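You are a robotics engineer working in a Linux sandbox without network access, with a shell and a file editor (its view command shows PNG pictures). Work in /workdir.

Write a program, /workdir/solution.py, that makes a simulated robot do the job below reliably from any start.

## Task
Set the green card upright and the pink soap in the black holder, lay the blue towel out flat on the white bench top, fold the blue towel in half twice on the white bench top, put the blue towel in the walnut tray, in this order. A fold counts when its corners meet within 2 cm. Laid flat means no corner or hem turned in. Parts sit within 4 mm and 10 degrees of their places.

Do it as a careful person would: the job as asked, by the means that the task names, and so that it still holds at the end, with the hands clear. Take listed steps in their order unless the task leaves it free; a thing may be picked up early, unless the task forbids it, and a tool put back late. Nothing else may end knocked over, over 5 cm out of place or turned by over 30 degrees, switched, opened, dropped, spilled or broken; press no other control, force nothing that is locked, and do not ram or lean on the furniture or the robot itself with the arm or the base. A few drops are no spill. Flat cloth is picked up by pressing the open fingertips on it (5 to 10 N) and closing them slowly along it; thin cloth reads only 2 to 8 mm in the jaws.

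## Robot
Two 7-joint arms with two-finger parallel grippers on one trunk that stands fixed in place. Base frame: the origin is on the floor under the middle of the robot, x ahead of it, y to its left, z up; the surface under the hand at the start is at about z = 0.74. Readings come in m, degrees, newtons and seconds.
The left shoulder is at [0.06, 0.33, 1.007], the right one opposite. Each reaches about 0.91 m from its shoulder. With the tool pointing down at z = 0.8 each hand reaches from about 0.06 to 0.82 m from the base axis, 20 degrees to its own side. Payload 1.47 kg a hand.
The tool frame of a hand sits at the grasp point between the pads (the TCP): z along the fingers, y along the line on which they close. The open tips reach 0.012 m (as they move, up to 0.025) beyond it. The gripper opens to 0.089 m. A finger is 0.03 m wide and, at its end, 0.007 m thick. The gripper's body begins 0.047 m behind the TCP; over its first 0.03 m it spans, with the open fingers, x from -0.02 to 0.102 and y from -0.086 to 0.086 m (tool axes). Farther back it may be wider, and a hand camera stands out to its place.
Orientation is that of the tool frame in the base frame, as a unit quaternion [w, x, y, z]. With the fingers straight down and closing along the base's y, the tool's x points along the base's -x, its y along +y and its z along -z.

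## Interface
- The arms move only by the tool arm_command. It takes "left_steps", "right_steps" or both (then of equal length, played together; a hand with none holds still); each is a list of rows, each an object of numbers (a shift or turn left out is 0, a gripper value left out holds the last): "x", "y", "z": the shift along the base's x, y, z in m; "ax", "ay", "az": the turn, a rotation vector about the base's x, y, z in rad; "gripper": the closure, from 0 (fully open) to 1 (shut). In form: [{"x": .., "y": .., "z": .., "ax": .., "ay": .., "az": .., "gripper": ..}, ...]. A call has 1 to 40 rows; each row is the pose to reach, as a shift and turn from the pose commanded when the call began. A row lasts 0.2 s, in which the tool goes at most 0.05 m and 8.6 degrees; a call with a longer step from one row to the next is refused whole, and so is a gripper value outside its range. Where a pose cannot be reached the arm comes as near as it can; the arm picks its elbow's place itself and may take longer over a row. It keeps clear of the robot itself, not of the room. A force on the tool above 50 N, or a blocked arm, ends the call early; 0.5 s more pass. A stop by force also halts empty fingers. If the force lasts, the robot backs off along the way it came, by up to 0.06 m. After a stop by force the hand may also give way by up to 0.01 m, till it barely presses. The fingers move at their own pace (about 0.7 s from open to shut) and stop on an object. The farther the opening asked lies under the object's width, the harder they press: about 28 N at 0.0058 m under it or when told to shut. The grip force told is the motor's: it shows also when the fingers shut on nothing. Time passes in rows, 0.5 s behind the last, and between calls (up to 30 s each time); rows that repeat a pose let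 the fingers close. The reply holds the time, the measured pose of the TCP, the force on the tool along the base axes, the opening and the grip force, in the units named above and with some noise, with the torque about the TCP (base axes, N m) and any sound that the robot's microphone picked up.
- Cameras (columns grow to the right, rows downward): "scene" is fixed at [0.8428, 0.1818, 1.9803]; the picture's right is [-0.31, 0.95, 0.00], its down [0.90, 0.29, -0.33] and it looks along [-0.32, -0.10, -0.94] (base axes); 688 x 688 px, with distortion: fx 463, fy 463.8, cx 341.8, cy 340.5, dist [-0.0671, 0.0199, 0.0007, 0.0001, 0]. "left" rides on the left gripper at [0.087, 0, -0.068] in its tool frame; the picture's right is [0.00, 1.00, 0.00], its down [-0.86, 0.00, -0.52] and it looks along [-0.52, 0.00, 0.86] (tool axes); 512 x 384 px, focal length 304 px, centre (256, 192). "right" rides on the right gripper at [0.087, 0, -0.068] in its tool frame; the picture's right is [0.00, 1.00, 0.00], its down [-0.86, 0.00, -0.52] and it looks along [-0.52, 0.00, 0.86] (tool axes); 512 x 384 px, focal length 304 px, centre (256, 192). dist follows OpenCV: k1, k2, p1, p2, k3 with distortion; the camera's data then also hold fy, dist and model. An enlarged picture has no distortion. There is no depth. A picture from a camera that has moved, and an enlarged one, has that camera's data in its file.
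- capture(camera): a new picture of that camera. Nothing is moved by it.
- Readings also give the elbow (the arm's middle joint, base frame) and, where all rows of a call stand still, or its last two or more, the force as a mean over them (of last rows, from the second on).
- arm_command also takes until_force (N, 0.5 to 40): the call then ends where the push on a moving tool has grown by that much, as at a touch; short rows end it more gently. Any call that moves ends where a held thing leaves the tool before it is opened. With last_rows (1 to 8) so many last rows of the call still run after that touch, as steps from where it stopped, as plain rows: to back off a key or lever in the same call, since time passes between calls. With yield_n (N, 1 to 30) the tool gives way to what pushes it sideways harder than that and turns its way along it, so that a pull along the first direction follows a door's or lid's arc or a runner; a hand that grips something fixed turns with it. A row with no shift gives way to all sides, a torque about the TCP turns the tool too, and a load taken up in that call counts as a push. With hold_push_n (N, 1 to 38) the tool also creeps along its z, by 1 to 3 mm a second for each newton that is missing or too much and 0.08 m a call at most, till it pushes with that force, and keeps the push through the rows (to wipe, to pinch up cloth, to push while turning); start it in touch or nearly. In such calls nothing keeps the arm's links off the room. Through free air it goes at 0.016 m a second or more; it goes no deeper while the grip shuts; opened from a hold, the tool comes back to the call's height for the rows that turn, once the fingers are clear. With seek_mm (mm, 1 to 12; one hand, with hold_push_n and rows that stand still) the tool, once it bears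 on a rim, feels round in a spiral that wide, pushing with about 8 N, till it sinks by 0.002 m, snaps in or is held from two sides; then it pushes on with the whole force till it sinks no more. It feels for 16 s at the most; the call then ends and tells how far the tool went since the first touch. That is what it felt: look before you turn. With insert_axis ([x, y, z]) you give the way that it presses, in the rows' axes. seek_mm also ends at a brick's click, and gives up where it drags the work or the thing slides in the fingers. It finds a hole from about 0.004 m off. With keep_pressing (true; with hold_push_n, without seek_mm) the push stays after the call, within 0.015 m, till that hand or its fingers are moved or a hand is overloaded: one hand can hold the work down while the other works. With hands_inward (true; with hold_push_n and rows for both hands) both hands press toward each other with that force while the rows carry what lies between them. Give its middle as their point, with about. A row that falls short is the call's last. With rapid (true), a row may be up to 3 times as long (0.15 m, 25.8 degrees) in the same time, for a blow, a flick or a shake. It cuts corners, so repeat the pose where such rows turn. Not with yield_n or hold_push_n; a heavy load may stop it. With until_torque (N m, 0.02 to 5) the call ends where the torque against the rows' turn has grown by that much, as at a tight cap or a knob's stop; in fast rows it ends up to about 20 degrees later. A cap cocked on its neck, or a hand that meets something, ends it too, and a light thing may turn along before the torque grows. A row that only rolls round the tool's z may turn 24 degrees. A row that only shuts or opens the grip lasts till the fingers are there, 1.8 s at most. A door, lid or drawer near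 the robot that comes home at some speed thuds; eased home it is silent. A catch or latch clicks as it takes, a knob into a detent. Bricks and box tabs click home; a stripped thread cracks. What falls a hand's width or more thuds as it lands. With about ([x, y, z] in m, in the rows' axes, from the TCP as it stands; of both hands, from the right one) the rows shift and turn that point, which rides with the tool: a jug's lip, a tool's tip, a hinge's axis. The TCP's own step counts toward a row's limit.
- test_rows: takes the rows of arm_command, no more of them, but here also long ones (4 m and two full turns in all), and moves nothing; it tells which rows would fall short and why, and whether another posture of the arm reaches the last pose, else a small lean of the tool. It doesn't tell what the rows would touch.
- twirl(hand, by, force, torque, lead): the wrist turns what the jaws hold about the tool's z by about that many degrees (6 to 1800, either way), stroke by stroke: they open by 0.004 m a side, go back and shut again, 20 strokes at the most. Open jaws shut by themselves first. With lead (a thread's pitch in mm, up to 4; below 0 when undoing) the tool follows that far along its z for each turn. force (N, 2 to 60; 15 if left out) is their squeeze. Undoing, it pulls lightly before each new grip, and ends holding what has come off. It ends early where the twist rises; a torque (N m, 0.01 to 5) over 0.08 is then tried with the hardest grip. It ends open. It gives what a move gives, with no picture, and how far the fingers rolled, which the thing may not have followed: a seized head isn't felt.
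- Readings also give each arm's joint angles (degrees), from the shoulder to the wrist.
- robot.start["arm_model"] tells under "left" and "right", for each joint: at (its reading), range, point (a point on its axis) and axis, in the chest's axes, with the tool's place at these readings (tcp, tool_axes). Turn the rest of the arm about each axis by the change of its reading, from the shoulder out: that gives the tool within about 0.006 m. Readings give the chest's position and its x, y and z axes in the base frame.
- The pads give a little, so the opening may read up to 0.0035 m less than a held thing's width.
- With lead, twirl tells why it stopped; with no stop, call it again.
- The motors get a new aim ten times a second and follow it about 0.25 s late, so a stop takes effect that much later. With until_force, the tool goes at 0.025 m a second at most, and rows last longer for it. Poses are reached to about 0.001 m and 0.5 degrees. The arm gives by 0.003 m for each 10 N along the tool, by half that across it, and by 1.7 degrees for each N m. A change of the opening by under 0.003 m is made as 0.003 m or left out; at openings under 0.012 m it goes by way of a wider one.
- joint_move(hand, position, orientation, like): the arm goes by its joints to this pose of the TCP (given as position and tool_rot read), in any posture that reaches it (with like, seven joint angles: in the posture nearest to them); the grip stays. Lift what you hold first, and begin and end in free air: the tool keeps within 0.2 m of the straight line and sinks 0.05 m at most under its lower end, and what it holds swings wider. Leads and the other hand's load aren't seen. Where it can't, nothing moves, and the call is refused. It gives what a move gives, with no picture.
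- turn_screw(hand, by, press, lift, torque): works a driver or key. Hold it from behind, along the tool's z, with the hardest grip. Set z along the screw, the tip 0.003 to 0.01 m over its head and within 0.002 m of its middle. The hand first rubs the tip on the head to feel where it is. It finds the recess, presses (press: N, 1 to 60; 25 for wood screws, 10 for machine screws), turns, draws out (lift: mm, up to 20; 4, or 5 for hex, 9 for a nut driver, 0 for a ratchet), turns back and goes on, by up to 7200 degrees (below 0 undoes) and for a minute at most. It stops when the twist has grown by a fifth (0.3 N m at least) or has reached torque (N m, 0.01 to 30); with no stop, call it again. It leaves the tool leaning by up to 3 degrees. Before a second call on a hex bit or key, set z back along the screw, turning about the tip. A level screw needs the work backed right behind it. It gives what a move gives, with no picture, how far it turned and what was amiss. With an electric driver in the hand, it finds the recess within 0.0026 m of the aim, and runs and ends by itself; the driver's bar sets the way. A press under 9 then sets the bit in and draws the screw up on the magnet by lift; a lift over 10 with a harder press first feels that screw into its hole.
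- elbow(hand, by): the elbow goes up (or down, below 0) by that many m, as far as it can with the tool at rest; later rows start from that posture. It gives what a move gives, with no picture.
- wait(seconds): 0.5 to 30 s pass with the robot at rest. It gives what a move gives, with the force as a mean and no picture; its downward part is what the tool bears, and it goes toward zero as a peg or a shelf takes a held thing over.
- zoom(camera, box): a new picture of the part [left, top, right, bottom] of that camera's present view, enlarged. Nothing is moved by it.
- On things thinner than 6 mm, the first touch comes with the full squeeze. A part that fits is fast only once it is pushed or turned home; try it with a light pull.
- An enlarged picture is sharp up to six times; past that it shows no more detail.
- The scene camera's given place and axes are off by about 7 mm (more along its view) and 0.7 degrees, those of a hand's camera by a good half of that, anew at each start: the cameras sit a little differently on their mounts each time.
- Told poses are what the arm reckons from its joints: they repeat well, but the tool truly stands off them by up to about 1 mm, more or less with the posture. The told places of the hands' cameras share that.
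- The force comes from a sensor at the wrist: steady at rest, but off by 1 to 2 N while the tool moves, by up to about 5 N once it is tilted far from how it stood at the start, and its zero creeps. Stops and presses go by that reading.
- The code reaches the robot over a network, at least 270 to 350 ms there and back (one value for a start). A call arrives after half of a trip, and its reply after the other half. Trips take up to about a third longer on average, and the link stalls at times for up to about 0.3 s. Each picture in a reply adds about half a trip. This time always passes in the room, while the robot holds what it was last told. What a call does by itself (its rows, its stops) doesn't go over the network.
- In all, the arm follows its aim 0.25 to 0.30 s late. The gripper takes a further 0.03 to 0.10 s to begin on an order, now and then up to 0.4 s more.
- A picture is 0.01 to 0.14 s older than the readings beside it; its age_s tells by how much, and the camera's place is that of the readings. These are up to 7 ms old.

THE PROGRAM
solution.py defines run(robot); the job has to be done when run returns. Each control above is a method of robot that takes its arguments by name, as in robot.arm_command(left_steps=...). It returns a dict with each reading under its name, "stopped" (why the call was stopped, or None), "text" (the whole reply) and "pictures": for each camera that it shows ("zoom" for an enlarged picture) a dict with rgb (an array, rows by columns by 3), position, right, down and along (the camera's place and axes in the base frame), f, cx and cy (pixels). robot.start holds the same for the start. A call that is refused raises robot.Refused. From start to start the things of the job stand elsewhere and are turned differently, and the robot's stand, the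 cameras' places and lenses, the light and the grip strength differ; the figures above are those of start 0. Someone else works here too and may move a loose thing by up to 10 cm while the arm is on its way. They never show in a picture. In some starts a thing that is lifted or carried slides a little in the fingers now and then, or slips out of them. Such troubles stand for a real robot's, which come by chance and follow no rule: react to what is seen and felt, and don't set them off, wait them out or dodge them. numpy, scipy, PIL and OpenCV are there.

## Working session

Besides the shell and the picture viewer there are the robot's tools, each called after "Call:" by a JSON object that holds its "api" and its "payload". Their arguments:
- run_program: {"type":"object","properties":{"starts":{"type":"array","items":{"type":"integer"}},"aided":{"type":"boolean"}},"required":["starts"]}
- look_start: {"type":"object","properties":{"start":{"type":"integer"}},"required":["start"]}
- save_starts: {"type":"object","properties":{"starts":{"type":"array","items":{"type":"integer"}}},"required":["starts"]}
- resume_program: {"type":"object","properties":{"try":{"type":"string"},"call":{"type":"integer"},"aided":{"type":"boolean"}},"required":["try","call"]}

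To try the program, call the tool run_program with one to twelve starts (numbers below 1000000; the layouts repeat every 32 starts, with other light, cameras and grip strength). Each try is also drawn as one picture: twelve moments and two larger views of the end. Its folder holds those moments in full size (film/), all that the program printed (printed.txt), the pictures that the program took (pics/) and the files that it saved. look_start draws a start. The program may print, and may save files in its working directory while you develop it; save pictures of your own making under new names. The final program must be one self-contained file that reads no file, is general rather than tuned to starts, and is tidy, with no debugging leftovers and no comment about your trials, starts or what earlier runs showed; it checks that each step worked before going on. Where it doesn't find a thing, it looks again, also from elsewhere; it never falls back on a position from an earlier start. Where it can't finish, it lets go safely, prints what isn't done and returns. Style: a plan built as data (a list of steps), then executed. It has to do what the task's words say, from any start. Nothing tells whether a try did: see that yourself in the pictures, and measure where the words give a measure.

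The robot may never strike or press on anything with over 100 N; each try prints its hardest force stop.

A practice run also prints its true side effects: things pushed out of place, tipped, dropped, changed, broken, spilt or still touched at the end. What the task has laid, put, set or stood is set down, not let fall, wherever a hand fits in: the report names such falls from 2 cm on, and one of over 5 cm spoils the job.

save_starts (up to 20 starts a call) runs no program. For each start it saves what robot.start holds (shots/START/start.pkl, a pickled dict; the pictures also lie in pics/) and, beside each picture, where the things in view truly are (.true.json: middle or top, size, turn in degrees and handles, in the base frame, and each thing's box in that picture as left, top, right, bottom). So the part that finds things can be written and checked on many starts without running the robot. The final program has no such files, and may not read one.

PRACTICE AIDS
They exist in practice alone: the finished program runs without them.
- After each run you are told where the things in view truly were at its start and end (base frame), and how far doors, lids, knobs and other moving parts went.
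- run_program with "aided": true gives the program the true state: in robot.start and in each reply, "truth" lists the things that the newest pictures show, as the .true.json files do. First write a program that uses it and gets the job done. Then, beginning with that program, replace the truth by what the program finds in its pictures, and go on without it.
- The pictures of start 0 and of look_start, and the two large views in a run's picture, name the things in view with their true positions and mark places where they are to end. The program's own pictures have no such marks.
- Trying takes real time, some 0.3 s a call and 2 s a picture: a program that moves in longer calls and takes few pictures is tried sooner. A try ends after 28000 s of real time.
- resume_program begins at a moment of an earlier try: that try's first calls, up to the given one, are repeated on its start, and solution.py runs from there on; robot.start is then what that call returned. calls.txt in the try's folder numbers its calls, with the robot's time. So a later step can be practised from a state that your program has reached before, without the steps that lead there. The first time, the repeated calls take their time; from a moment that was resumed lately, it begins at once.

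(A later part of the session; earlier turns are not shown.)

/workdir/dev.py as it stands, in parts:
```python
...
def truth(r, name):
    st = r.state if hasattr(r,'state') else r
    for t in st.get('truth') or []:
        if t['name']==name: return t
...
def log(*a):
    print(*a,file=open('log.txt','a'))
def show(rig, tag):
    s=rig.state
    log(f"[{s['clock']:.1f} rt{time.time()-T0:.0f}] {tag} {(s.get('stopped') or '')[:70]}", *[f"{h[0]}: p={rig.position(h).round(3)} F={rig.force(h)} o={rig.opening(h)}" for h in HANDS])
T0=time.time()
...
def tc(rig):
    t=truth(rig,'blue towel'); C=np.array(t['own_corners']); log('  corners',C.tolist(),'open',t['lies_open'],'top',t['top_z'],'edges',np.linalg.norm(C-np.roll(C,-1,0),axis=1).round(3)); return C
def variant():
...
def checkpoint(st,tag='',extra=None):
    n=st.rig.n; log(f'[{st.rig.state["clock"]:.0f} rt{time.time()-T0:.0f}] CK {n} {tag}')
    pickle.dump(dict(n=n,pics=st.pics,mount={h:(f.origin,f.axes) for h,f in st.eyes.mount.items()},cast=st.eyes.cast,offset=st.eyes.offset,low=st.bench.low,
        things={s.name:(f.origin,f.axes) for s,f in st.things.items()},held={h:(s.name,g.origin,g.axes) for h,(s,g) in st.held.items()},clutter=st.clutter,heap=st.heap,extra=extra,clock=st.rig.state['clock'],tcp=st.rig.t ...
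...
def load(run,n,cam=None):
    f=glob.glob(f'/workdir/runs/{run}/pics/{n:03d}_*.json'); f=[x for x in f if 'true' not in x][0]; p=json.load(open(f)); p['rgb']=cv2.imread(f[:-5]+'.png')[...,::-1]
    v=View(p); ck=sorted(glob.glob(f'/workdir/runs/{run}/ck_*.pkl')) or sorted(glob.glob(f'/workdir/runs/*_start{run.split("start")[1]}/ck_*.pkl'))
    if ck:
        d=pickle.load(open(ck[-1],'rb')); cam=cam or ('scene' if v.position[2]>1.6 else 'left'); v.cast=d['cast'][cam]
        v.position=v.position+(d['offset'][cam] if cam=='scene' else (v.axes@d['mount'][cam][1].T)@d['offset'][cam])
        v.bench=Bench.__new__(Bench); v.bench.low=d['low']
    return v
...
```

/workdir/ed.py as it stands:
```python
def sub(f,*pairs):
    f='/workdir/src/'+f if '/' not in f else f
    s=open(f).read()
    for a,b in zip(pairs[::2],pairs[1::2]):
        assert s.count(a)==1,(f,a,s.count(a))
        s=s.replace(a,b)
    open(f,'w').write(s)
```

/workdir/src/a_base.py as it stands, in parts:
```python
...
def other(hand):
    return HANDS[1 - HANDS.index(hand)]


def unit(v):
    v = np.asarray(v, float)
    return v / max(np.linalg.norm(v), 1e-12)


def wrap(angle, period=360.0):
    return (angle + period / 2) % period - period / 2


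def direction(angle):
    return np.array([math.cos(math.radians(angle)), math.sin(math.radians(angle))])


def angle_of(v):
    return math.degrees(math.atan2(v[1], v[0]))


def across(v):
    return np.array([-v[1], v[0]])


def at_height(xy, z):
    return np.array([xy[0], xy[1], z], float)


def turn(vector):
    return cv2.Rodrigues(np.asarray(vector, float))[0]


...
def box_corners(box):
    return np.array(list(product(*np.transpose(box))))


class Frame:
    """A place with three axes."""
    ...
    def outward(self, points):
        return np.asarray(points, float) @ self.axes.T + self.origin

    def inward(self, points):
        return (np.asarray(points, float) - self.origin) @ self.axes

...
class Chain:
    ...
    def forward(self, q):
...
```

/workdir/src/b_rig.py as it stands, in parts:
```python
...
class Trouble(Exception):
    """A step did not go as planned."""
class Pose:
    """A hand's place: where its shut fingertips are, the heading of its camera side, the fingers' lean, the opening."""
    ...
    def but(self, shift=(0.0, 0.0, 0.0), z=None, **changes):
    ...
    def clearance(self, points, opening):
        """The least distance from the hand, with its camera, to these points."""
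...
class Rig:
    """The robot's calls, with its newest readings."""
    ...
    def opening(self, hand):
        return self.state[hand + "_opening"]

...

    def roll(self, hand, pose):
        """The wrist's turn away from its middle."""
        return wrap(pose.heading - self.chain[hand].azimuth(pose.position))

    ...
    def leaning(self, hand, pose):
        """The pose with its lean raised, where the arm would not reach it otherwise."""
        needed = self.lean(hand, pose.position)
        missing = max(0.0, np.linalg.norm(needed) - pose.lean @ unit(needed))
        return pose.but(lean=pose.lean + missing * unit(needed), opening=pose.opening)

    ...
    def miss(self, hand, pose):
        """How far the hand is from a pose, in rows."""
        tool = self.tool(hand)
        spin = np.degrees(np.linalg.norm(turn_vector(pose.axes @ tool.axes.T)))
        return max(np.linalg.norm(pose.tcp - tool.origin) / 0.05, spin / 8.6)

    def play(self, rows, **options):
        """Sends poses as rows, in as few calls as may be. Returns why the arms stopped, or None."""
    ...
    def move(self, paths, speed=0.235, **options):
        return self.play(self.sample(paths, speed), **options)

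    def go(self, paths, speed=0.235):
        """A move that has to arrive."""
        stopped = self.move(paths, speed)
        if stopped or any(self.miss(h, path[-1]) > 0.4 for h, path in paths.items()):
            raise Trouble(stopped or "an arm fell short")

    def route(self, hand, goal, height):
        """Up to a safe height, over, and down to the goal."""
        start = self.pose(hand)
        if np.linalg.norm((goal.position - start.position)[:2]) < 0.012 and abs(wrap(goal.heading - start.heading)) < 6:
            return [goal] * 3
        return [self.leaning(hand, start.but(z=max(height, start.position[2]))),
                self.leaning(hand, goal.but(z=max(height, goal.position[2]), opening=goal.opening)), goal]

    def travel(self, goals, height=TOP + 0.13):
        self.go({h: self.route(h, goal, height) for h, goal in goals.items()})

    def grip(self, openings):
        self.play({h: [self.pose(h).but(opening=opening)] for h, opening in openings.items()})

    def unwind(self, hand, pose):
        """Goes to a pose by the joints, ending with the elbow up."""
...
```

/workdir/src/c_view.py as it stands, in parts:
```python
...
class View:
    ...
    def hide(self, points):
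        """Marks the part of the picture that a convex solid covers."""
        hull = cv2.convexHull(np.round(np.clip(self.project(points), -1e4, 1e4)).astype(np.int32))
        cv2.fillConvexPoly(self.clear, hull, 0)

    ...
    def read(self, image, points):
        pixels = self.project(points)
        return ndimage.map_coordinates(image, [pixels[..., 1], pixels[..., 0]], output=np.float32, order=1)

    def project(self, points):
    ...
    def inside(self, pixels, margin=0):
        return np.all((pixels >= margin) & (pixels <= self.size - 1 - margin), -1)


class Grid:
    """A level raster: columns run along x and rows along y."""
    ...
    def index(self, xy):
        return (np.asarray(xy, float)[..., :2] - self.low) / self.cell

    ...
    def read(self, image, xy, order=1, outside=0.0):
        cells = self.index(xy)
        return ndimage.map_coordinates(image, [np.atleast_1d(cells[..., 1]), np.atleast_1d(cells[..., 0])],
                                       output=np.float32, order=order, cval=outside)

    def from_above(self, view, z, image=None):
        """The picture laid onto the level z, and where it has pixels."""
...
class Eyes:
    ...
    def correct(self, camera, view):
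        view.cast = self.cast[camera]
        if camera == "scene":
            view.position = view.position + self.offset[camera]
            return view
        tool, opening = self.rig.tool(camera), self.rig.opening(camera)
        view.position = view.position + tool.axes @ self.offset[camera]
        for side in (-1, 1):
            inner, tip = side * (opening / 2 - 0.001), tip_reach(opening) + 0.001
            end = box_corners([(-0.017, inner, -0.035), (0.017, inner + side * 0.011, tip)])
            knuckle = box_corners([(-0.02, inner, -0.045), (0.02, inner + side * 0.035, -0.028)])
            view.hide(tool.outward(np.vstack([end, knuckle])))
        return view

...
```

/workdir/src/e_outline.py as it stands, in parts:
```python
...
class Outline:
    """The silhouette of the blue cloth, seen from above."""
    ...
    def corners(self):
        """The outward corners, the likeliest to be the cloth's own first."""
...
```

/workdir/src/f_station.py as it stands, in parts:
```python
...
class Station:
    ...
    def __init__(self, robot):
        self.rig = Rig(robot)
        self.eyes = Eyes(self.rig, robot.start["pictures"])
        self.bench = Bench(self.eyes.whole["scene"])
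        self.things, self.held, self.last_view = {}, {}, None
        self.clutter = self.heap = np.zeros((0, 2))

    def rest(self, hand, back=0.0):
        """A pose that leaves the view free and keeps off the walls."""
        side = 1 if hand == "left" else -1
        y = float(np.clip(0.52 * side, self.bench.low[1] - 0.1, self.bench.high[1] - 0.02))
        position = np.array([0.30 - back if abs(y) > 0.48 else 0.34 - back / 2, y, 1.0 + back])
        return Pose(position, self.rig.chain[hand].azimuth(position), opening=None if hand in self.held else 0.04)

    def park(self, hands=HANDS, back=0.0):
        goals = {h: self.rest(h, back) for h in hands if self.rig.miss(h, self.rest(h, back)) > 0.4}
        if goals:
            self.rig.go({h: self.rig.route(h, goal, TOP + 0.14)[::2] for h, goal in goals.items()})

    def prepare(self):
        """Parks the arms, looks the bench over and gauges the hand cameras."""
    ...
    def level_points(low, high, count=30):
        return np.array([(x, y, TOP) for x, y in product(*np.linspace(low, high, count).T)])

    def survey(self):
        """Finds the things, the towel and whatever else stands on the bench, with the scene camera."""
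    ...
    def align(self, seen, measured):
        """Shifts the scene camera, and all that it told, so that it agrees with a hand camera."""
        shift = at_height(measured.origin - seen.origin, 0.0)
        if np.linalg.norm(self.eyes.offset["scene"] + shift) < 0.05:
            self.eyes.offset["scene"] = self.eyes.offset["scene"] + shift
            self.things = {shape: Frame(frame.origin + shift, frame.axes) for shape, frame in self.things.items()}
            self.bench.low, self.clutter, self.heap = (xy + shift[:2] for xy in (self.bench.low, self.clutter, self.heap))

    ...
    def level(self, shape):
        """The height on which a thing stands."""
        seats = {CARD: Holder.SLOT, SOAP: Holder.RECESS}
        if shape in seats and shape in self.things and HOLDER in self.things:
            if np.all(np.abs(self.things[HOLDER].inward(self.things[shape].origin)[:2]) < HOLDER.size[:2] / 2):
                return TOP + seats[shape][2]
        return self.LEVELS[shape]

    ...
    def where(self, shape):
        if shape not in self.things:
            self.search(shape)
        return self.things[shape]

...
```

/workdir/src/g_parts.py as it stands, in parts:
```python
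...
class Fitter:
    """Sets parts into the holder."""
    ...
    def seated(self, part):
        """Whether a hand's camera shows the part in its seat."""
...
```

View /workdir/v/a.png

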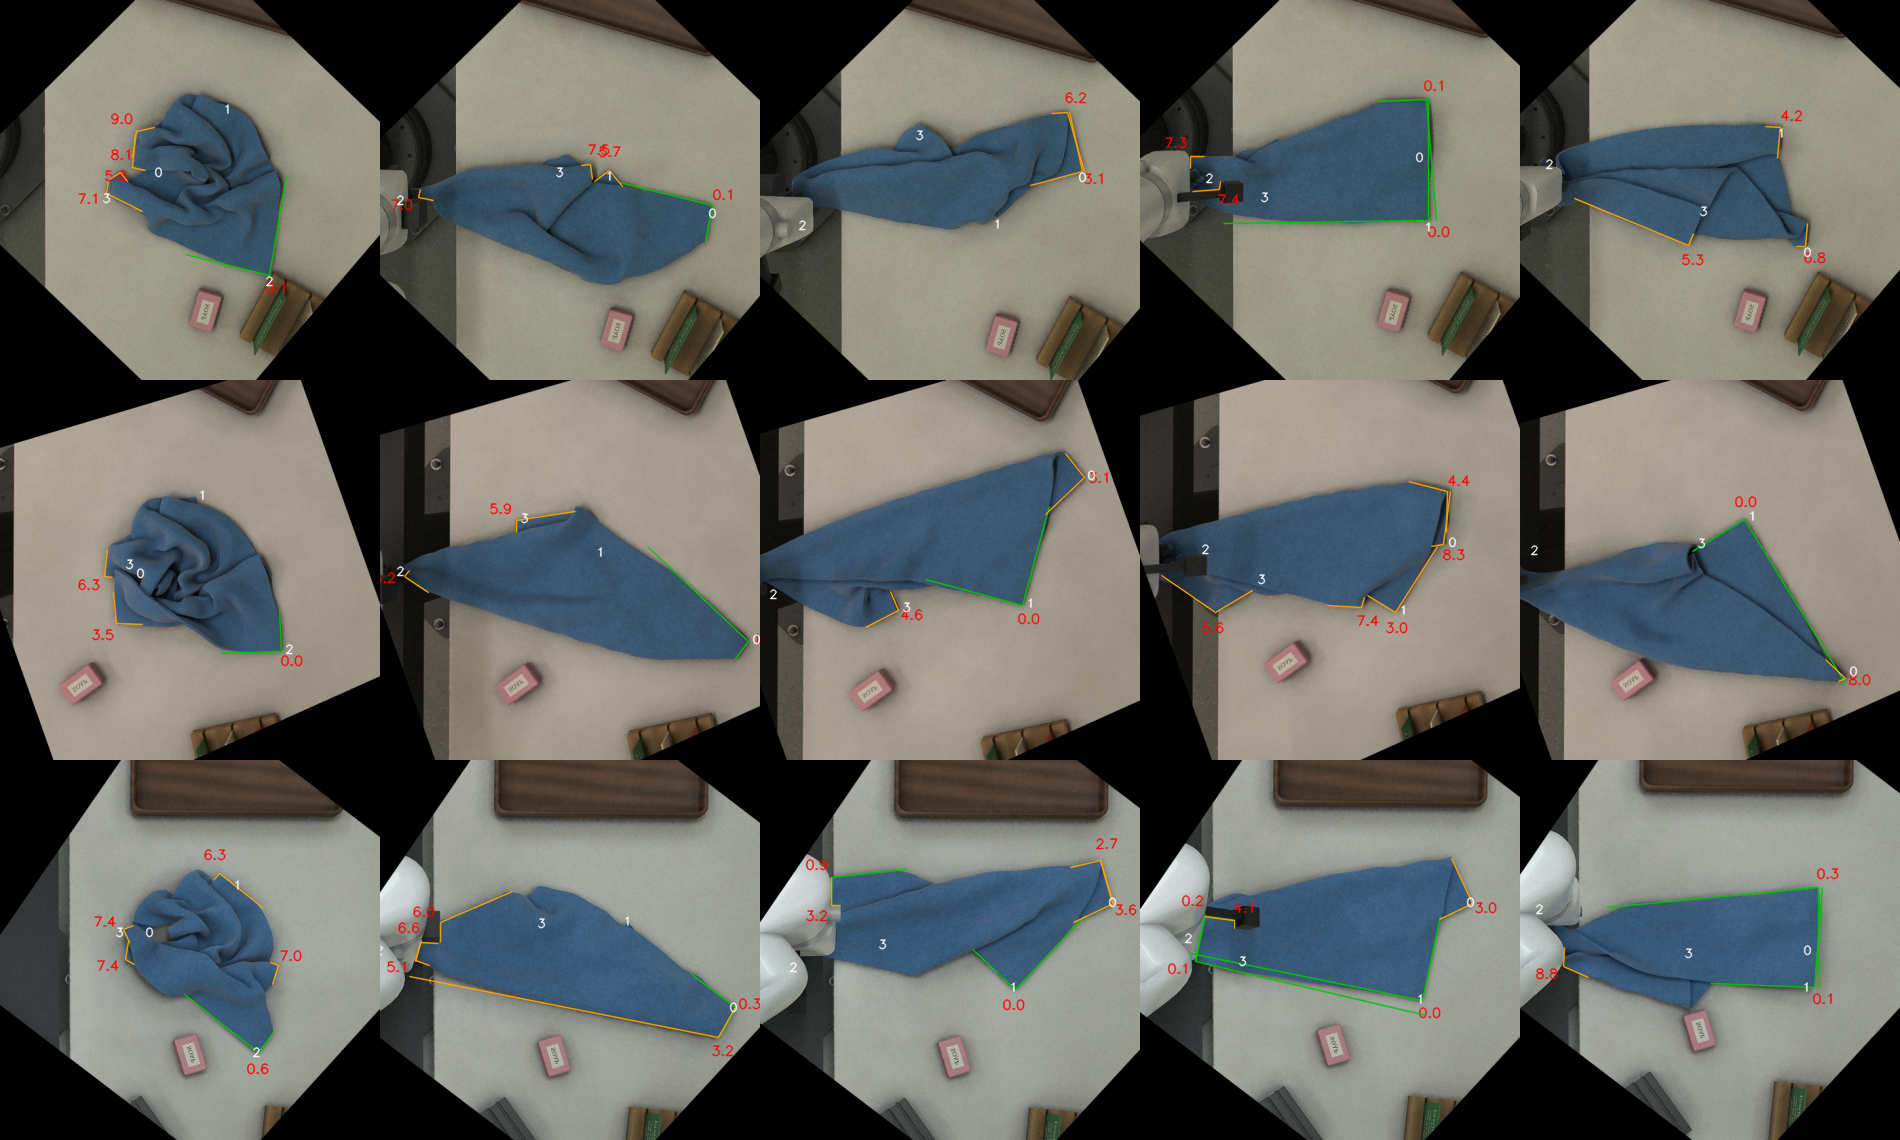

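```bash
cd /workdir && python3 - <<'E'
from ed import sub
sub('c_view.py','''            view.position = view.position + self.offset[camera]
            return view
''','''            view.position = view.position + self.offset[camera]
            for solid in self.rig.solids("left") + self.rig.solids("right"):
                view.hide(solid)
            return view
''')
sub('b_rig.py','''    def roll(self, hand, pose):''','''    def solids(self, hand):
        """Sets of points whose hulls hold the arm's links, the hand and its camera."""
        joints, tool = self.chain[hand].forward(np.radians(self.joints(hand)))[2], self.tool(hand)
        ball = 0.068 * np.array([unit(way) for way in product((-1, 0, 1), repeat=3)])
        line = [joints[0], joints[3], joints[4], joints[5], joints[6], tool.outward(UP * -0.14)]
        links = [np.vstack([a + ball, b + ball]) for a, b in zip(line, line[1:])]
        parts = [[(-0.02, -0.03, -0.05), (0.02, 0.03, TIPS)], [(-0.04, -0.065, -0.14), (0.04, 0.065, -0.03)],
                 [(0.0, -0.025, -0.1), (0.115, 0.025, -0.045)]]
        return links + [tool.outward(box_corners(part)) for part in parts]

    def roll(self, hand, pose):''')
sub('f_station.py','self.things, self.held, self.last_view = {}, {}, None','self.things, self.held, self.pinching, self.last_view = {}, {}, {}, None',
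'opening=None if hand in self.held else 0.04)','opening=None if busy else 0.04)',
'''        return Pose(position, self.rig.chain[hand].azimuth''','''        busy = hand in self.held or hand in self.pinching
        return Pose(position, self.rig.chain[hand].azimuth''',
'''            self.rig.go({h: self.rig.route(h, goal, TOP + 0.14)[::2] for h, goal in goals.items()})
''','''            self.rig.move({h: self.rig.route(h, goal, TOP + 0.14)[::2] for h, goal in goals.items()})
        for hand, goal in goals.items():
            if self.rig.miss(hand, goal) > 0.4 or abs(self.rig.joints(hand)[2]) > 25 and goal.opening:
                self.rig.unwind(hand, goal)
''')
E
cat > src/h_cloth.py <<'E'


# ---------------------------------------------------------------- handling cloth

SIDE = {"left": 1, "right": -1}


class Pinch:
    """Where and how cloth is taken. The fingers close across `inward`, which points from the grip into the held edge."""

    def __init__(self, place, inward, opening=0.04, force=6.0, tilt=(0.0, 0.0)):
        self.place, self.inward = np.array(place, float), np.array(inward, float)
        self.opening, self.force, self.tilt = opening, force, np.array(tilt, float)

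    @classmethod
    def corner(cls, corner):
        return cls(corner.tip + 0.032 * corner.inward, corner.inward)

    @classmethod
    def hem(cls, corner, along):
        """Across the one of a corner's hems that runs nearest to `along`."""
        hem, side = sorted(corner.edges, key=lambda edge: -edge @ along)
        return cls(corner.tip + 0.017 * hem + 0.014 * side, hem)


class Cloth:
    """Sees, pinches, carries and lays the towel."""

    def __init__(self, station):
        self.station, self.rig, self.eyes = station, station.rig, station.eyes
        self.holding = station.pinching
        self.centre = None

    def look(self):
        """The towel's silhouette in the scene camera, with the free hands out of the way."""
        self.station.park([h for h in HANDS if h not in self.holding])
        for _ in range(3):
            if self.centre is None:
                self.centre = self.find()
            view = self.eyes.look("scene", self.station.level_points(self.centre - 0.27, self.centre + 0.27, 2))
            outline = Outline(view, self.centre, 0.36)
            dev_outline(self, view, outline)  # DEV
            if outline.area < 0.008:
                self.centre = None
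                continue
            self.centre = (outline.border.min(0) + outline.border.max(0)) / 2
            if view.inside(view.project(np.insert(outline.border, 2, TOP, axis=1)), 3).mean() > 0.97:
                break
        if self.centre is None:
            raise Trouble("the blue towel is not to be seen")
        self.station.heap = outline.points[::9]
        return outline

    def find(self):
        bench = self.station.bench
        for back in (0.0, 0.1):
            self.station.park([h for h in HANDS if h not in self.holding], back)
            outline = Outline(self.eyes.look("scene"), (bench.low + bench.high) / 2, 0.72)
            if outline.area > 0.008:
                return outline.points.mean(0)
        raise Trouble("the blue towel is not to be seen")

    def site(self, length, width, reaches, overhang=0.0):
        """The best place for a rectangle of cloth, whose near end may overhang. Each of `reaches` is a hand, a point
        of the rectangle, and how far from the shoulder that point should lie at most."""
        station, bench = self.station, self.station.bench
        grid = Grid(bench.low - 0.4, bench.high + 0.2, 0.005)
        cells = grid.places(np.ones(grid.shape, bool))
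        hard = KDTree(station.obstacles([TRAY])[:, :2]).query(cells, distance_upper_bound=0.2)[0]
        tray = np.abs(station.where(TRAY).inward(np.insert(cells, 2, TOP, axis=1))[:, :2]) - TRAY.size[:2] / 2
        room = np.minimum(hard - 0.008, tray.max(1)).reshape(grid.shape).astype(np.float32)
        rim = np.array([(x, y) for x, y in product(np.linspace(-1, 1, 17), np.linspace(-1, 1, 13))
                        if max(abs(x), abs(y)) == 1 or y == 0]) * [length / 2, width / 2]
        centres = bench.low + np.array(list(product(np.arange(0.0, 0.42, 0.01), np.arange(0.3, 1.05, 0.01))))
        options = []
        for yaw in range(-45, 46, 5):
            axes = turn(UP * math.radians(yaw))[:2, :2]
            points = centres[:, None] + rim @ axes.T
            space = grid.read(room, points).min(1)
            margin = bench.margin(points[:, rim[:, 0] >= overhang - length / 2]).min(1)
            cost = (30 * np.maximum(0.012 - space, 0) - 3 * np.minimum(space, 0.06) + 0.003 * abs(yaw)
                    + 30 * np.maximum(0.02 - margin, 0) + 10 * np.maximum(0.27 - points[..., 0].min(1), 0))
            for hand, point, limit in reaches:
                reach = np.linalg.norm(centres + axes @ point - self.rig.chain[hand].shoulder[:2], axis=1)
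                cost += 2 * np.maximum(reach - limit + 0.1, 0) + 20 * np.maximum(reach - limit, 0)
            options.append((cost.min(), yaw, centres[cost.argmin()]))
        cost, yaw, centre = min(options, key=lambda option: option[0])
        log('  site', length, round(cost, 2), yaw, centre)  # DEV
        return Frame.level(at_height(centre, TOP), yaw)

    def approach(self, hand, pinch, prefer=0):
        """The better of the two poses for a pinch, after its cost; above 10 it is not to be had."""
        options, obstacles = [], self.station.obstacles()
        for facing in (180, 0):
            pose = Pose(at_height(pinch.place, TOP + 0.008), angle_of(pinch.inward) + facing, pinch.tilt, pinch.opening)
            pose = self.rig.leaning(hand, pose)
            lean, roll = pose.lean - pinch.tilt, abs(self.rig.roll(hand, pose))
            cost = (roll / 180 + 0.3 * max(roll - 160, 0) + 10 * (roll > 172) + (facing == prefer)
                    + (np.linalg.norm(lean) / 9) ** 2 + (lean @ across(pinch.inward) / 4.5) ** 2
                    + 1500 * max(0.008 - pose.clearance(obstacles, pinch.opening), 0)
                    + 500 * max(0.022 - self.station.bench.margin(pinch.place), 0))
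            for holder in self.holding:
                cost += 500 * max(0.02 - pose.clearance(np.vstack(self.rig.solids(holder)[-3:]), pinch.opening), 0)
            options.append((cost, facing, pose))
        return min(options, key=lambda option: option[0])

    def close_look(self, hand, corner, z=TOP + 0.005):
        """A corner as the hand's camera shows it, or None where it is not near its expected place."""
        view = self.eyes.look(hand, self.station.level_points(corner.tip - 0.075, corner.tip + 0.075, 2))
        outline = Outline(view, corner.tip, 0.1, z)
        near = [c for c in outline.corners if np.linalg.norm(c.tip - corner.tip) < 0.035 and c.inward @ corner.inward > 0.85]
        dev_corner(self, hand, view, outline, corner, near)  # DEV
        return near[0] if near else None

    def take_corners(self, corners, grip):
        """Hovers over corners, looks at them closely and pinches each as `grip` says."""
        choice = {h: self.approach(h, grip(h, corner)) for h, corner in corners.items()}
        self.rig.travel({h: pose.but(z=TOP + 0.1, opening=pose.opening) for h, (_, _, pose) in choice.items()})
        closer = {h: self.close_look(h, corner) for h, corner in corners.items()}
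        if not all(closer.values()):
            raise Trouble("a corner of the towel is not where it was")
        self.pinch({h: grip(h, corner) for h, corner in closer.items()}, {h: c[1] for h, c in choice.items()})

    def pinch(self, pinches, facings):
        """Presses the open fingertips on the cloth and closes them slowly."""
        poses = {h: self.rig.leaning(h, Pose(at_height(p.place, TOP + 0.008), angle_of(p.inward) + facings[h], p.tilt))
                 for h, p in pinches.items()}
        self.rig.go({h: [pose.but(z=TOP + 0.07, opening=pinches[h].opening), pose] for h, pose in poses.items()}, 0.12)
        rows = {h: [self.rig.pose(h).but(opening=p.opening * share) for share in (1, 1, 1, 1, 0.75, 0.5, 0.25, 0)]
                for h, p in pinches.items()}
        self.holding.update(facings)
        self.rig.play(rows, hold_push_n=max(p.force for p in pinches.values()))
        show(self.rig, 'pinched')  # DEV
        self.check_grips()

    def check_grips(self):
        if any(self.rig.opening(h) < 0.0018 for h in self.holding):
            raise Trouble("the fingers hold no cloth")

    def let_go(self, hands, opening=0.04):
        poses = {h: self.rig.pose(h) for h in hands}
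        for hand in hands:
            self.holding.pop(hand, None)
        self.rig.move({h: [pose.but(opening=opening)] * 3 + [self.rig.leaning(h, pose.but(z=max(TOP + 0.13, pose.position[2])))]
                       for h, pose in poses.items()}, 0.18)

    def hold(self, middle, yaw, span, twist=0.0):
        """The holding hands' poses for an edge with that middle and span, square to the direction `yaw`."""
        poses = {}
        for hand, facing in self.holding.items():
            position = middle + at_height(SIDE[hand] * span / 2 * across(direction(yaw)), 0.0)
            pose = Pose(position, yaw - 90 * SIDE[hand] + facing + twist)
            roll = self.rig.roll(hand, pose)
            poses[hand] = self.rig.leaning(hand, pose.but(heading=pose.heading - roll + np.clip(roll, -155, 155)))
        return poses

    def edge(self):
        """The middle, direction and span of what the hands hold."""
        places = [self.rig.position(h) for h in HANDS if h in self.holding]
        line = places[0] - places[-1]
        return np.mean(places, 0), angle_of(line) - 90, np.linalg.norm(line[:2])

    def carry(self, stops, speed=0.2, twist=0.0):
        """Takes what is held through these stops: each a middle, a direction and a span."""
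        (middle, yaw, span), path = self.edge(), []
        yaw = yaw if len(self.holding) == 2 else stops[0][1]
        for next_middle, next_yaw, next_span in stops:
            swing = wrap(next_yaw) - wrap(yaw)
            count = math.ceil(max(np.linalg.norm(next_middle - middle) / 0.08, abs(swing) / 20, 1))
            path += [self.hold(middle + share * (next_middle - middle), yaw + share * swing,
                               span + share * (next_span - span), twist) for share in np.linspace(0, 1, count + 1)[1:]]
            middle, yaw, span = next_middle, next_yaw, next_span
        self.rig.go({h: [poses[h] for poses in path] for h in self.holding}, speed)
        self.check_grips()

    def raise_grips(self, z=TOP + 0.11):
        self.rig.go({h: [self.rig.leaning(h, self.rig.pose(h).but(z=max(z, self.rig.position(h)[2])))] for h in self.holding}, 0.15)
        self.check_grips()

    def stretch(self, limit):
        """Draws the hands apart till the cloth is taut. Returns the span."""
        middle, yaw, _ = self.edge()
        stopped = self.rig.move({h: [pose] for h, pose in self.hold(middle, yaw, limit).items()}, 0.02, until_force=2)
        show(self.rig, f'stretched {self.edge()[2]:.3f}')  # DEV
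        self.check_grips()
        return self.edge()[2] if stopped else limit
E
cat > src/i_flat.py <<'E'


# ---------------------------------------------------------------- laying the towel out

class Spreader:
    """Lays the towel out flat: it finds its way to the two corners of a short hem, lifts them and draws the rest out."""

    def __init__(self, cloth):
        self.cloth, self.rig, self.station = cloth, cloth.rig, cloth.station

    def flat_site(self):
        reaches = [(h, (end * (LENGTH / 2 - 0.03), SIDE[h] * 0.13), limit)
                   for h in HANDS for end, limit in ((1, 0.82), (-1, 0.74))]
        return self.cloth.site(LENGTH, WIDTH, reaches)

    def short_hem(self, outline):
        """Two free corners joined by a whole short hem, for the left hand and the right, or None."""
        options = []
        for left, right in product([c for c in outline.corners if c.doubt < 3], repeat=2):
            line = right.tip - left.tip
            along = unit(line)
            if not 0.25 < np.linalg.norm(line) < 0.315 or min((left.edges @ along).max(), (right.edges @ -along).max()) < 0.94:
                continue
            cost = (self.cloth.approach("left", Pinch.hem(left, along))[0] + left.doubt + 3 * (1 + along[1])
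                    + self.cloth.approach("right", Pinch.hem(right, -along))[0] + right.doubt)
            options.append((cost, {"left": left, "right": right}))
        cost, pair = min(options, key=lambda option: option[0], default=(99, None))
        return pair if cost < 12 else None

    def take_hem(self, pair):
        along = unit(pair["right"].tip - pair["left"].tip)
        self.cloth.take_corners(pair, lambda hand, corner: Pinch.hem(corner, along * SIDE[hand]))

    def reach_for(self, hand, corner):
        """Pinches a corner. Returns whether it is a single layer; else lets go of it."""
        try:
            self.cloth.take_corners({hand: corner}, lambda _, seen: Pinch.corner(seen))
            if self.rig.opening(hand) < 0.0065:
                return True
        except Trouble as trouble:
            log('  no corner', trouble)  # DEV
        self.cloth.let_go([hand])
        return False

    def haul(self, outline):
        """Draws the heap to where both hands get at it, and so also changes its shape."""
        goal = self.cloth.site(0.34, 0.34, [(h, (0.1, 0.0), 0.68) for h in HANDS]).origin[:2]
        depth = ndimage.distance_transform_edt(outline.mask) * outline.grid.cell
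        places = outline.grid.places((depth > 0.025) & (depth < 0.035))
        middle = outline.points.mean(0)
        way = goal - middle if np.linalg.norm(goal - middle) > 0.05 else direction(np.random.uniform(0, 360)) * 0.08
        place = places[np.argmax(places @ way)]
        options = [(*self.cloth.approach(h, Pinch(place, direction(a), 0.06)), h, a) for h in HANDS for a in (0, 45, 90, 135)]
        _, facing, pose, hand, angle = min(options, key=lambda option: option[0])
        self.rig.travel({hand: pose.but(z=TOP + 0.07, opening=pose.opening)})
        self.rig.move({hand: [pose]}, 0.025, until_force=3)
        self.cloth.squeeze({hand: Pinch(place, direction(angle), 0.06)}, {hand: facing})
        self.rig.go({hand: [self.rig.leaning(hand, pose.but(at_height(way * share, 0.0), z=TOP + z))
                            for share, z in ((0.1, 0.07), (0.9, 0.07), (1.0, 0.03))]}, 0.15)
        self.cloth.let_go([hand])

    def take_first(self, outline):
        """Takes a free corner, if it can be with the hand that has the longer way to the towel. Returns the hand."""
        far = {h: np.linalg.norm(self.cloth.centre - self.rig.chain[h].shoulder[:2]) for h in HANDS}
        options = [(self.cloth.approach(h, Pinch.corner(c))[0] + c.doubt + 25 * max(far[other(h)] - 0.62, 0), h, c)
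                   for h in HANDS for c in outline.corners]
        for cost, hand, corner in sorted(options, key=lambda option: option[0])[:2]:
            if cost < 9 and self.reach_for(hand, corner):
                return hand
        return None

    def take_second(self, anchor):
        """Takes another corner with the free hand, best one that a short hem joins to the held one."""
        hand, held, options = other(anchor), self.rig.position(anchor)[:2], []
        for corner in self.cloth.look().corners:
            span = np.linalg.norm(held - corner.tip)
            joined = span < 0.3 and (corner.edges @ unit(held - corner.tip)).max() > 0.9
            if span > 0.14 and corner.doubt < 3.5:
                options.append((self.cloth.approach(hand, Pinch.corner(corner))[0] + corner.doubt + 3 * (not joined), corner))
        return any(cost < 11 and self.reach_for(hand, corner) for cost, corner in sorted(options, key=lambda o: o[0])[:2])

    def trail(self, anchor, twist):
        """Lets the towel hang from one corner and draws it out towards the robot."""
        reaches = [(anchor, (0.25, 0.0), 0.72), (other(anchor), (0.22, 0.0), 0.72), (anchor, (-0.25, 0.0), 0.7)]
        site = self.cloth.site(0.5, 0.22, reaches, overhang=0.25)
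        self.cloth.raise_grips()
        stops = [(0.22, 0.55), (0.25, 0.5), (-0.2, 0.08), (-0.25, 0.04)]
        self.cloth.carry([(site.outward((x, 0.0, z)), site.yaw, 0.0) for x, z in stops], twist=twist)
        self.cloth.centre = site.origin[:2]

    def hang(self):
        """Lifts the two held corners and finds out how far apart they are."""
        site = self.flat_site()
        self.cloth.raise_grips()
        middle, _, span = self.cloth.edge()
        self.cloth.carry([(site.outward((-0.08, 0.0, 0.44)), site.yaw, float(np.clip(span, 0.2, 0.42)))])
        return self.cloth.stretch(0.52)

    def lay_wide(self):
        """Lays a long hem or a diagonal down, so that the other corners show, and keeps one end. Returns that hand."""
        site = self.cloth.site(0.3, 0.33, [(h, (0.12, SIDE[h] * 0.13), 0.72) for h in HANDS], overhang=0.08)
        stops = [(0.16, 0.36), (0.18, 0.31), (-0.11, 0.06), (-0.16, 0.025)]
        self.cloth.carry([(site.outward((x, 0.0, z)), site.yaw, 0.29) for x, z in stops])
        self.cloth.centre = site.origin[:2]
        hand = min(HANDS, key=lambda h: np.linalg.norm(site.outward((0.12, -SIDE[h] * 0.15, 0.0)) - self.rig.chain[h].shoulder))
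        self.cloth.let_go([hand])
        return other(hand)

    def gather(self, outline):
        """Works from any free corner to the two corners of a short hem. Returns their span."""
        anchor = self.take_first(outline)
        if not anchor:
            self.haul(outline)
            raise Trouble("no free corner of the towel can be had")
        for twist in (0, 90, -60, 150):
            self.trail(anchor, twist * -SIDE[anchor])
            for _ in range(3):
                if not self.take_second(anchor):
                    break
                span = self.hang()
                if 0.2 < span < 0.29:
                    return span
                anchor = self.lay_wide()
        raise Trouble("no second corner of the towel shows")

    def draw_out(self, span):
        """Draws the towel, held by a short hem, away from the robot onto the bench."""
        site, end = self.flat_site(), LENGTH / 2 - 0.03
        stops = [(end - 0.46, 0.45), (end - 0.45, 0.41), (end - 0.07, 0.05), (end, 0.014)]
        self.cloth.carry([(site.outward((x, 0.0, z)), site.yaw, span - 0.004) for x, z in stops])
        self.cloth.let_go(HANDS)
        self.cloth.centre = site.origin[:2]

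    def spread(self):
        outline = self.cloth.look()
        pair = self.short_hem(outline)
        if pair:
            self.take_hem(pair)
            span = self.hang()
        else:
            span = self.gather(outline)
        self.draw_out(span)
E
python3 - <<'E'
from ed import sub
sub('h_cloth.py','''        rows = {h: [self.rig.pose(h).but(opening=p.opening * share)''','''        self.squeeze(pinches, facings)

    def squeeze(self, pinches, facings):
        rows = {h: [self.rig.pose(h).but(opening=p.opening * share)''',
'''        """Presses the open fingertips on the cloth and closes them slowly."""
''','',
'''    def squeeze(self, pinches, facings):
''','''    def squeeze(self, pinches, facings):
        """Presses the open fingertips on the cloth and closes them slowly."""
''')
E
cat >> dev.py <<'E'
def dev_draw(v,O,C=None,size=400,z=TOP+0.005):
    im=np.ascontiguousarray(O.grid.from_above(v,z)[0][...,::-1]); im=np.clip(im*(200/max(np.percentile(im,90),60)),0,255).astype(np.uint8); im[~O.seen]//=2
    k=size/im.shape[0]; im=cv2.resize(im,None,fx=k,fy=k,interpolation=cv2.INTER_AREA)
    P=lambda p: tuple(np.round(O.grid.index(p)*k).astype(int).tolist())
    for c in O.corners[:5]:
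        if c.doubt>7: continue
        col=(0,200,0) if c.doubt<2 else (0,165,255)
        for e,l in zip(c.edges,c.lengths): cv2.line(im,P(c.tip),P(c.tip+e*min(l,0.08)),col,1,cv2.LINE_AA)
        cv2.putText(im,'%.1f'%c.doubt,tuple(np.add(P(c.tip),-c.inward*16+[-12,4]).astype(int).tolist()),0,0.45,(0,0,255),1,cv2.LINE_AA)
    if C is not None:
        for i,c in enumerate(C): cv2.putText(im,str(i),tuple(np.add(P(c),(-4,4)).tolist()),0,0.4,(0,255,255),1,cv2.LINE_AA)
    return im
def dev_truth(c):
    t=truth(c.rig,'blue towel'); return (np.array(t['own_corners']),t['lies_open']) if t and 'own_corners' in t else (None,None)
def dev_outline(c,view,O):
    C,op=dev_truth(c); n=c.rig.n
    cv2.imwrite(f'o_{n:03d}.png',dev_draw(view,O,C))
    log(f'[{c.rig.state["clock"]:.0f} rt{time.time()-T0:.0f}] look {n} area {O.area/LENGTH/WIDTH:.2f} open {op}',*['| %.1f %s'%(k.doubt,'' if C is None else '#%d d%.0f'%(np.linalg.norm(C[:,:2]-k.tip,axis=1).argmin(),1000*np.linalg.norm(C[:,:2]-k.tip,axis=1).min())) for k in O.corners[:4] if k.doubt<6])
def dev_corner(c,hand,view,O,corner,near):
    C,op=dev_truth(c); n=c.rig.n
    cv2.imwrite(f'c_{n:03d}.png',dev_draw(view,O,C,250))
    if not near: return log('  close',n,hand,'none')
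    k=near[0]; log('  close',n,hand,'doubt %.1f moved'%k.doubt,((k.tip-corner.tip)*1000).round(),'' if C is None else '#%d d%.1f'%(np.linalg.norm(C[:,:2]-k.tip,axis=1).argmin(),1000*np.linalg.norm(C[:,:2]-k.tip,axis=1).min()))
E
cat > solution.py <<'E'
exec(open('/workdir/dev.py').read())
def run(robot):
    try:
        st,fresh=station(robot)
        if fresh:
          st.prepare(); F=Fitter(st)
          for part in (CARD_PART,SOAP_PART):
            for k in range(3):
              try: F.place(part)
              except Trouble as e:
                log('TROUBLE',e); st.held.clear(); st.rig.grip({h:0.07 for h in HANDS}); st.things.pop(part.shape,None); continue
              ok=F.seated(part)
              if ok: break
          holder=st.things[HOLDER]; st.survey(); st.align(st.things[HOLDER],holder); checkpoint(st,'parts done')
        c=Cloth(st); S=Spreader(c)
        for k in range(4):
            try: S.spread()
            except Trouble as e:
                show(st.rig,'TROUBLE '+str(e)); c.let_go(HANDS); continue
            c.look(); checkpoint(st,'spread')
            if truth(st.rig,'blue towel')['lies_open']>0.97: break
    except Exception: log(traceback.format_exc())
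E
python3 -c "
exec(open('/workdir/dev.py').read())
s=pickle.load(open('shots/2/start.pkl','rb'))
class R: start=s
rig=Rig(R); print(rig.chain['left'].forward(np.radians(rig.joints('left')))[2], rig.tool('left').origin, s['left_elbow'])"
```

```text
[[0.0598 0.33   1.0071]
 [0.0598 0.33   1.0071]
 [0.0524 0.251  1.2891]
 [0.0777 0.2952 1.3022]
 [0.2355 0.6038 1.2457]
 [0.2355 0.6038 1.2457]
 [0.2683 0.6723 1.1487]] [0.2683 0.6723 0.9987] [0.0781, 0.2949, 1.302]
```

Call:
{"api": "run_program", "payload": {"starts": [35,47,52,57], "aided": true}}

```text
start 35: the program ran to its end; ended at 274 s after 116 calls; force stops 0; side effects: none; picture: runs/047_start35/film.png
truly, at the start (base frame, m): black holder middle [0.313, 0.413, 0.755], turned -81.0 degrees; green card middle [0.54, 0.301, 0.783], turned -61.0 degrees; pink soap middle [0.235, 0.146, 0.749], turned -107.0 degrees; blue towel middle [0.361, 0.008, 0.759], its own corners [[0.292, -0.026, 0.743], [0.427, -0.08, 0.743], [0.383, 0.181, 0.744], [0.25, -0.053, 0.768]], 30% lying open; white bench top top [0.529, 0.0, 0.74], turned -90.0 degrees; tray top [0.512, -0.349, 0.745], turned -76.0 degrees; cream card middle [0.577, 0.321, 0.783], turned -61.0 degrees; red card middle [0.613, 0.341, 0.783], turned -61.0 degrees; oak card rack middle [0.577, 0.321, 0.751], turned -61.0 degrees; walnut tray middle [0.512, -0.349, 0.752], turned -76.0 degrees
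truly, at the end (base frame, m): black holder middle [0.313, 0.413, 0.755], turned -81.0 degrees; green card middle [0.344, 0.418, 0.791], turned 99.0 degrees; pink soap middle [0.296, 0.41, 0.765], turned -81.0 degrees; blue towel middle [0.361, 0.011, 0.759], its own corners [[0.292, -0.026, 0.743], [0.427, -0.08, 0.743], [0.389, 0.196, 0.747], [0.245, -0.046, 0.768]], 33% lying open; white bench top top [0.529, 0.0, 0.74], turned -90.0 degrees; tray top [0.512, -0.349, 0.745], turned -76.0 degrees; cream card middle [0.576, 0.321, 0.783], turned -61.0 degrees; oak card rack middle [0.576, 0.321, 0.751], turned -61.0 degrees; red card middle [0.613, 0.341, 0.783], turned -61.0 degrees

start 47: the program ran to its end; ended at 250 s after 167 calls; force stops 0; side effects: none; picture: runs/047_start47/film.png
truly, at the start (base frame, m): black holder middle [0.345, 0.397, 0.755], turned 141.0 degrees; green card middle [0.589, 0.218, 0.783], turned -63.0 degrees; pink soap middle [0.436, 0.248, 0.749], turned -141.0 degrees; blue towel middle [0.459, -0.059, 0.758], its own corners [[0.389, -0.075, 0.743], [0.501, -0.161, 0.743], [0.582, 0.084, 0.744], [0.327, -0.037, 0.751]], 34% lying open; white bench top top [0.579, -0.05, 0.74], turned -90.0 degrees; tray top [0.525, -0.443, 0.745], turned -76.0 degrees; cream card middle [0.626, 0.237, 0.783], turned -63.0 degrees; oak card rack middle [0.626, 0.237, 0.751], turned -63.0 degrees; red card middle [0.664, 0.256, 0.783], turned -63.0 degrees; walnut tray middle [0.525, -0.443, 0.752], turned -76.0 degrees
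truly, at the end (base frame, m): black holder middle [0.345, 0.397, 0.755], turned 141.0 degrees; green card middle [0.3, 0.345, 0.758], turned -39.0 degrees; pink soap middle [0.356, 0.41, 0.765], turned -37.0 degrees; blue towel middle [0.459, -0.059, 0.758], its own corners [[0.389, -0.075, 0.743], [0.501, -0.161, 0.743], [0.582, 0.084, 0.744], [0.327, -0.037, 0.751]], 34% lying open; white bench top top [0.579, -0.05, 0.74], turned -90.0 degrees; tray top [0.525, -0.443, 0.745], turned -76.0 degrees; cream card middle [0.626, 0.237, 0.783], turned -63.0 degrees; oak card rack middle [0.626, 0.237, 0.751], turned -63.0 degrees; red card middle [0.664, 0.256, 0.783], turned -63.0 degrees; walnut tray middle [0.525, -0.443, 0.752], turned -76.0 degrees

start 52: the program ran to its end; ended at 327 s after 137 calls; force stops 0; side effects: none; picture: runs/047_start52/film.png
truly, at the start (base frame, m): black holder middle [0.561, 0.403, 0.755], turned -7.0 degrees; green card middle [0.711, 0.18, 0.783], turned -61.0 degrees; pink soap middle [0.618, 0.18, 0.749], turned 106.0 degrees; blue towel middle [0.609, -0.021, 0.759], its own corners [[0.548, -0.031, 0.743], [0.651, -0.124, 0.743], [0.712, 0.13, 0.744], [0.472, 0.008, 0.743]], 34% lying open; white bench top top [0.729, -0.1, 0.74], turned -90.0 degrees; tray top [0.643, -0.368, 0.745], turned -74.0 degrees
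truly, at the end (base frame, m): black holder middle [0.561, 0.403, 0.755], turned -7.0 degrees; green card middle [0.564, 0.435, 0.791], turned -7.0 degrees; pink soap middle [0.56, 0.386, 0.765], turned -8.0 degrees; blue towel middle [0.699, -0.028, 0.747], its own corners [[0.78, 0.091, 0.743], [0.555, 0.179, 0.744], [0.609, -0.245, 0.743], [0.803, -0.229, 0.743]], 78% lying open; white bench top top [0.729, -0.1, 0.74], turned -90.0 degrees; tray top [0.643, -0.368, 0.745], turned -74.0 degrees; cream card middle [0.747, 0.201, 0.783], turned -61.0 degrees; oak card rack middle [0.747, 0.201, 0.751], turned -61.0 degrees; red card middle [0.784, 0.221, 0.783], turned -61.0 degrees

start 57: the program ran to its end; ended at 274 s after 113 calls; force stops 0; side effects: none; picture: runs/047_start57/film.png
truly, at the start (base frame, m): black holder middle [0.454, 0.364, 0.755], turned 7.0 degrees; green card middle [0.608, 0.286, 0.783], turned -75.0 degrees; pink soap middle [0.418, 0.2, 0.749], turned -164.0 degrees; blue towel middle [0.457, 0.03, 0.761], its own corners [[0.387, 0.034, 0.743], [0.47, -0.077, 0.743], [0.591, 0.126, 0.743], [0.344, 0.035, 0.766]], 28% lying open; white bench top top [0.629, 0.0, 0.74], turned -90.0 degrees; tray top [0.563, -0.332, 0.745], turned -75.0 degrees; cream card middle [0.648, 0.297, 0.783], turned -75.0 degrees; oak card rack middle [0.649, 0.297, 0.751], turned -75.0 degrees; red card middle [0.689, 0.309, 0.783], turned -75.0 degrees; walnut tray middle [0.563, -0.332, 0.752], turned -75.0 degrees
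truly, at the end (base frame, m): black holder middle [0.454, 0.364, 0.755], turned 7.0 degrees; green card middle [0.45, 0.396, 0.791], turned 6.0 degrees; pink soap middle [0.457, 0.346, 0.765], turned -174.0 degrees; blue towel middle [0.496, -0.006, 0.754], its own corners [[0.665, -0.117, 0.75], [0.664, -0.095, 0.743], [0.307, 0.127, 0.744], [0.471, 0.169, 0.743]], 40% lying open; white bench top top [0.629, 0.0, 0.74], turned -90.0 degrees; tray top [0.563, -0.332, 0.745], turned -75.0 degrees; cream card middle [0.648, 0.297, 0.783], turned -75.0 degrees; oak card rack middle [0.648, 0.297, 0.751], turned -75.0 degrees; red card middle [0.688, 0.309, 0.783], turned -75.0 degrees
```

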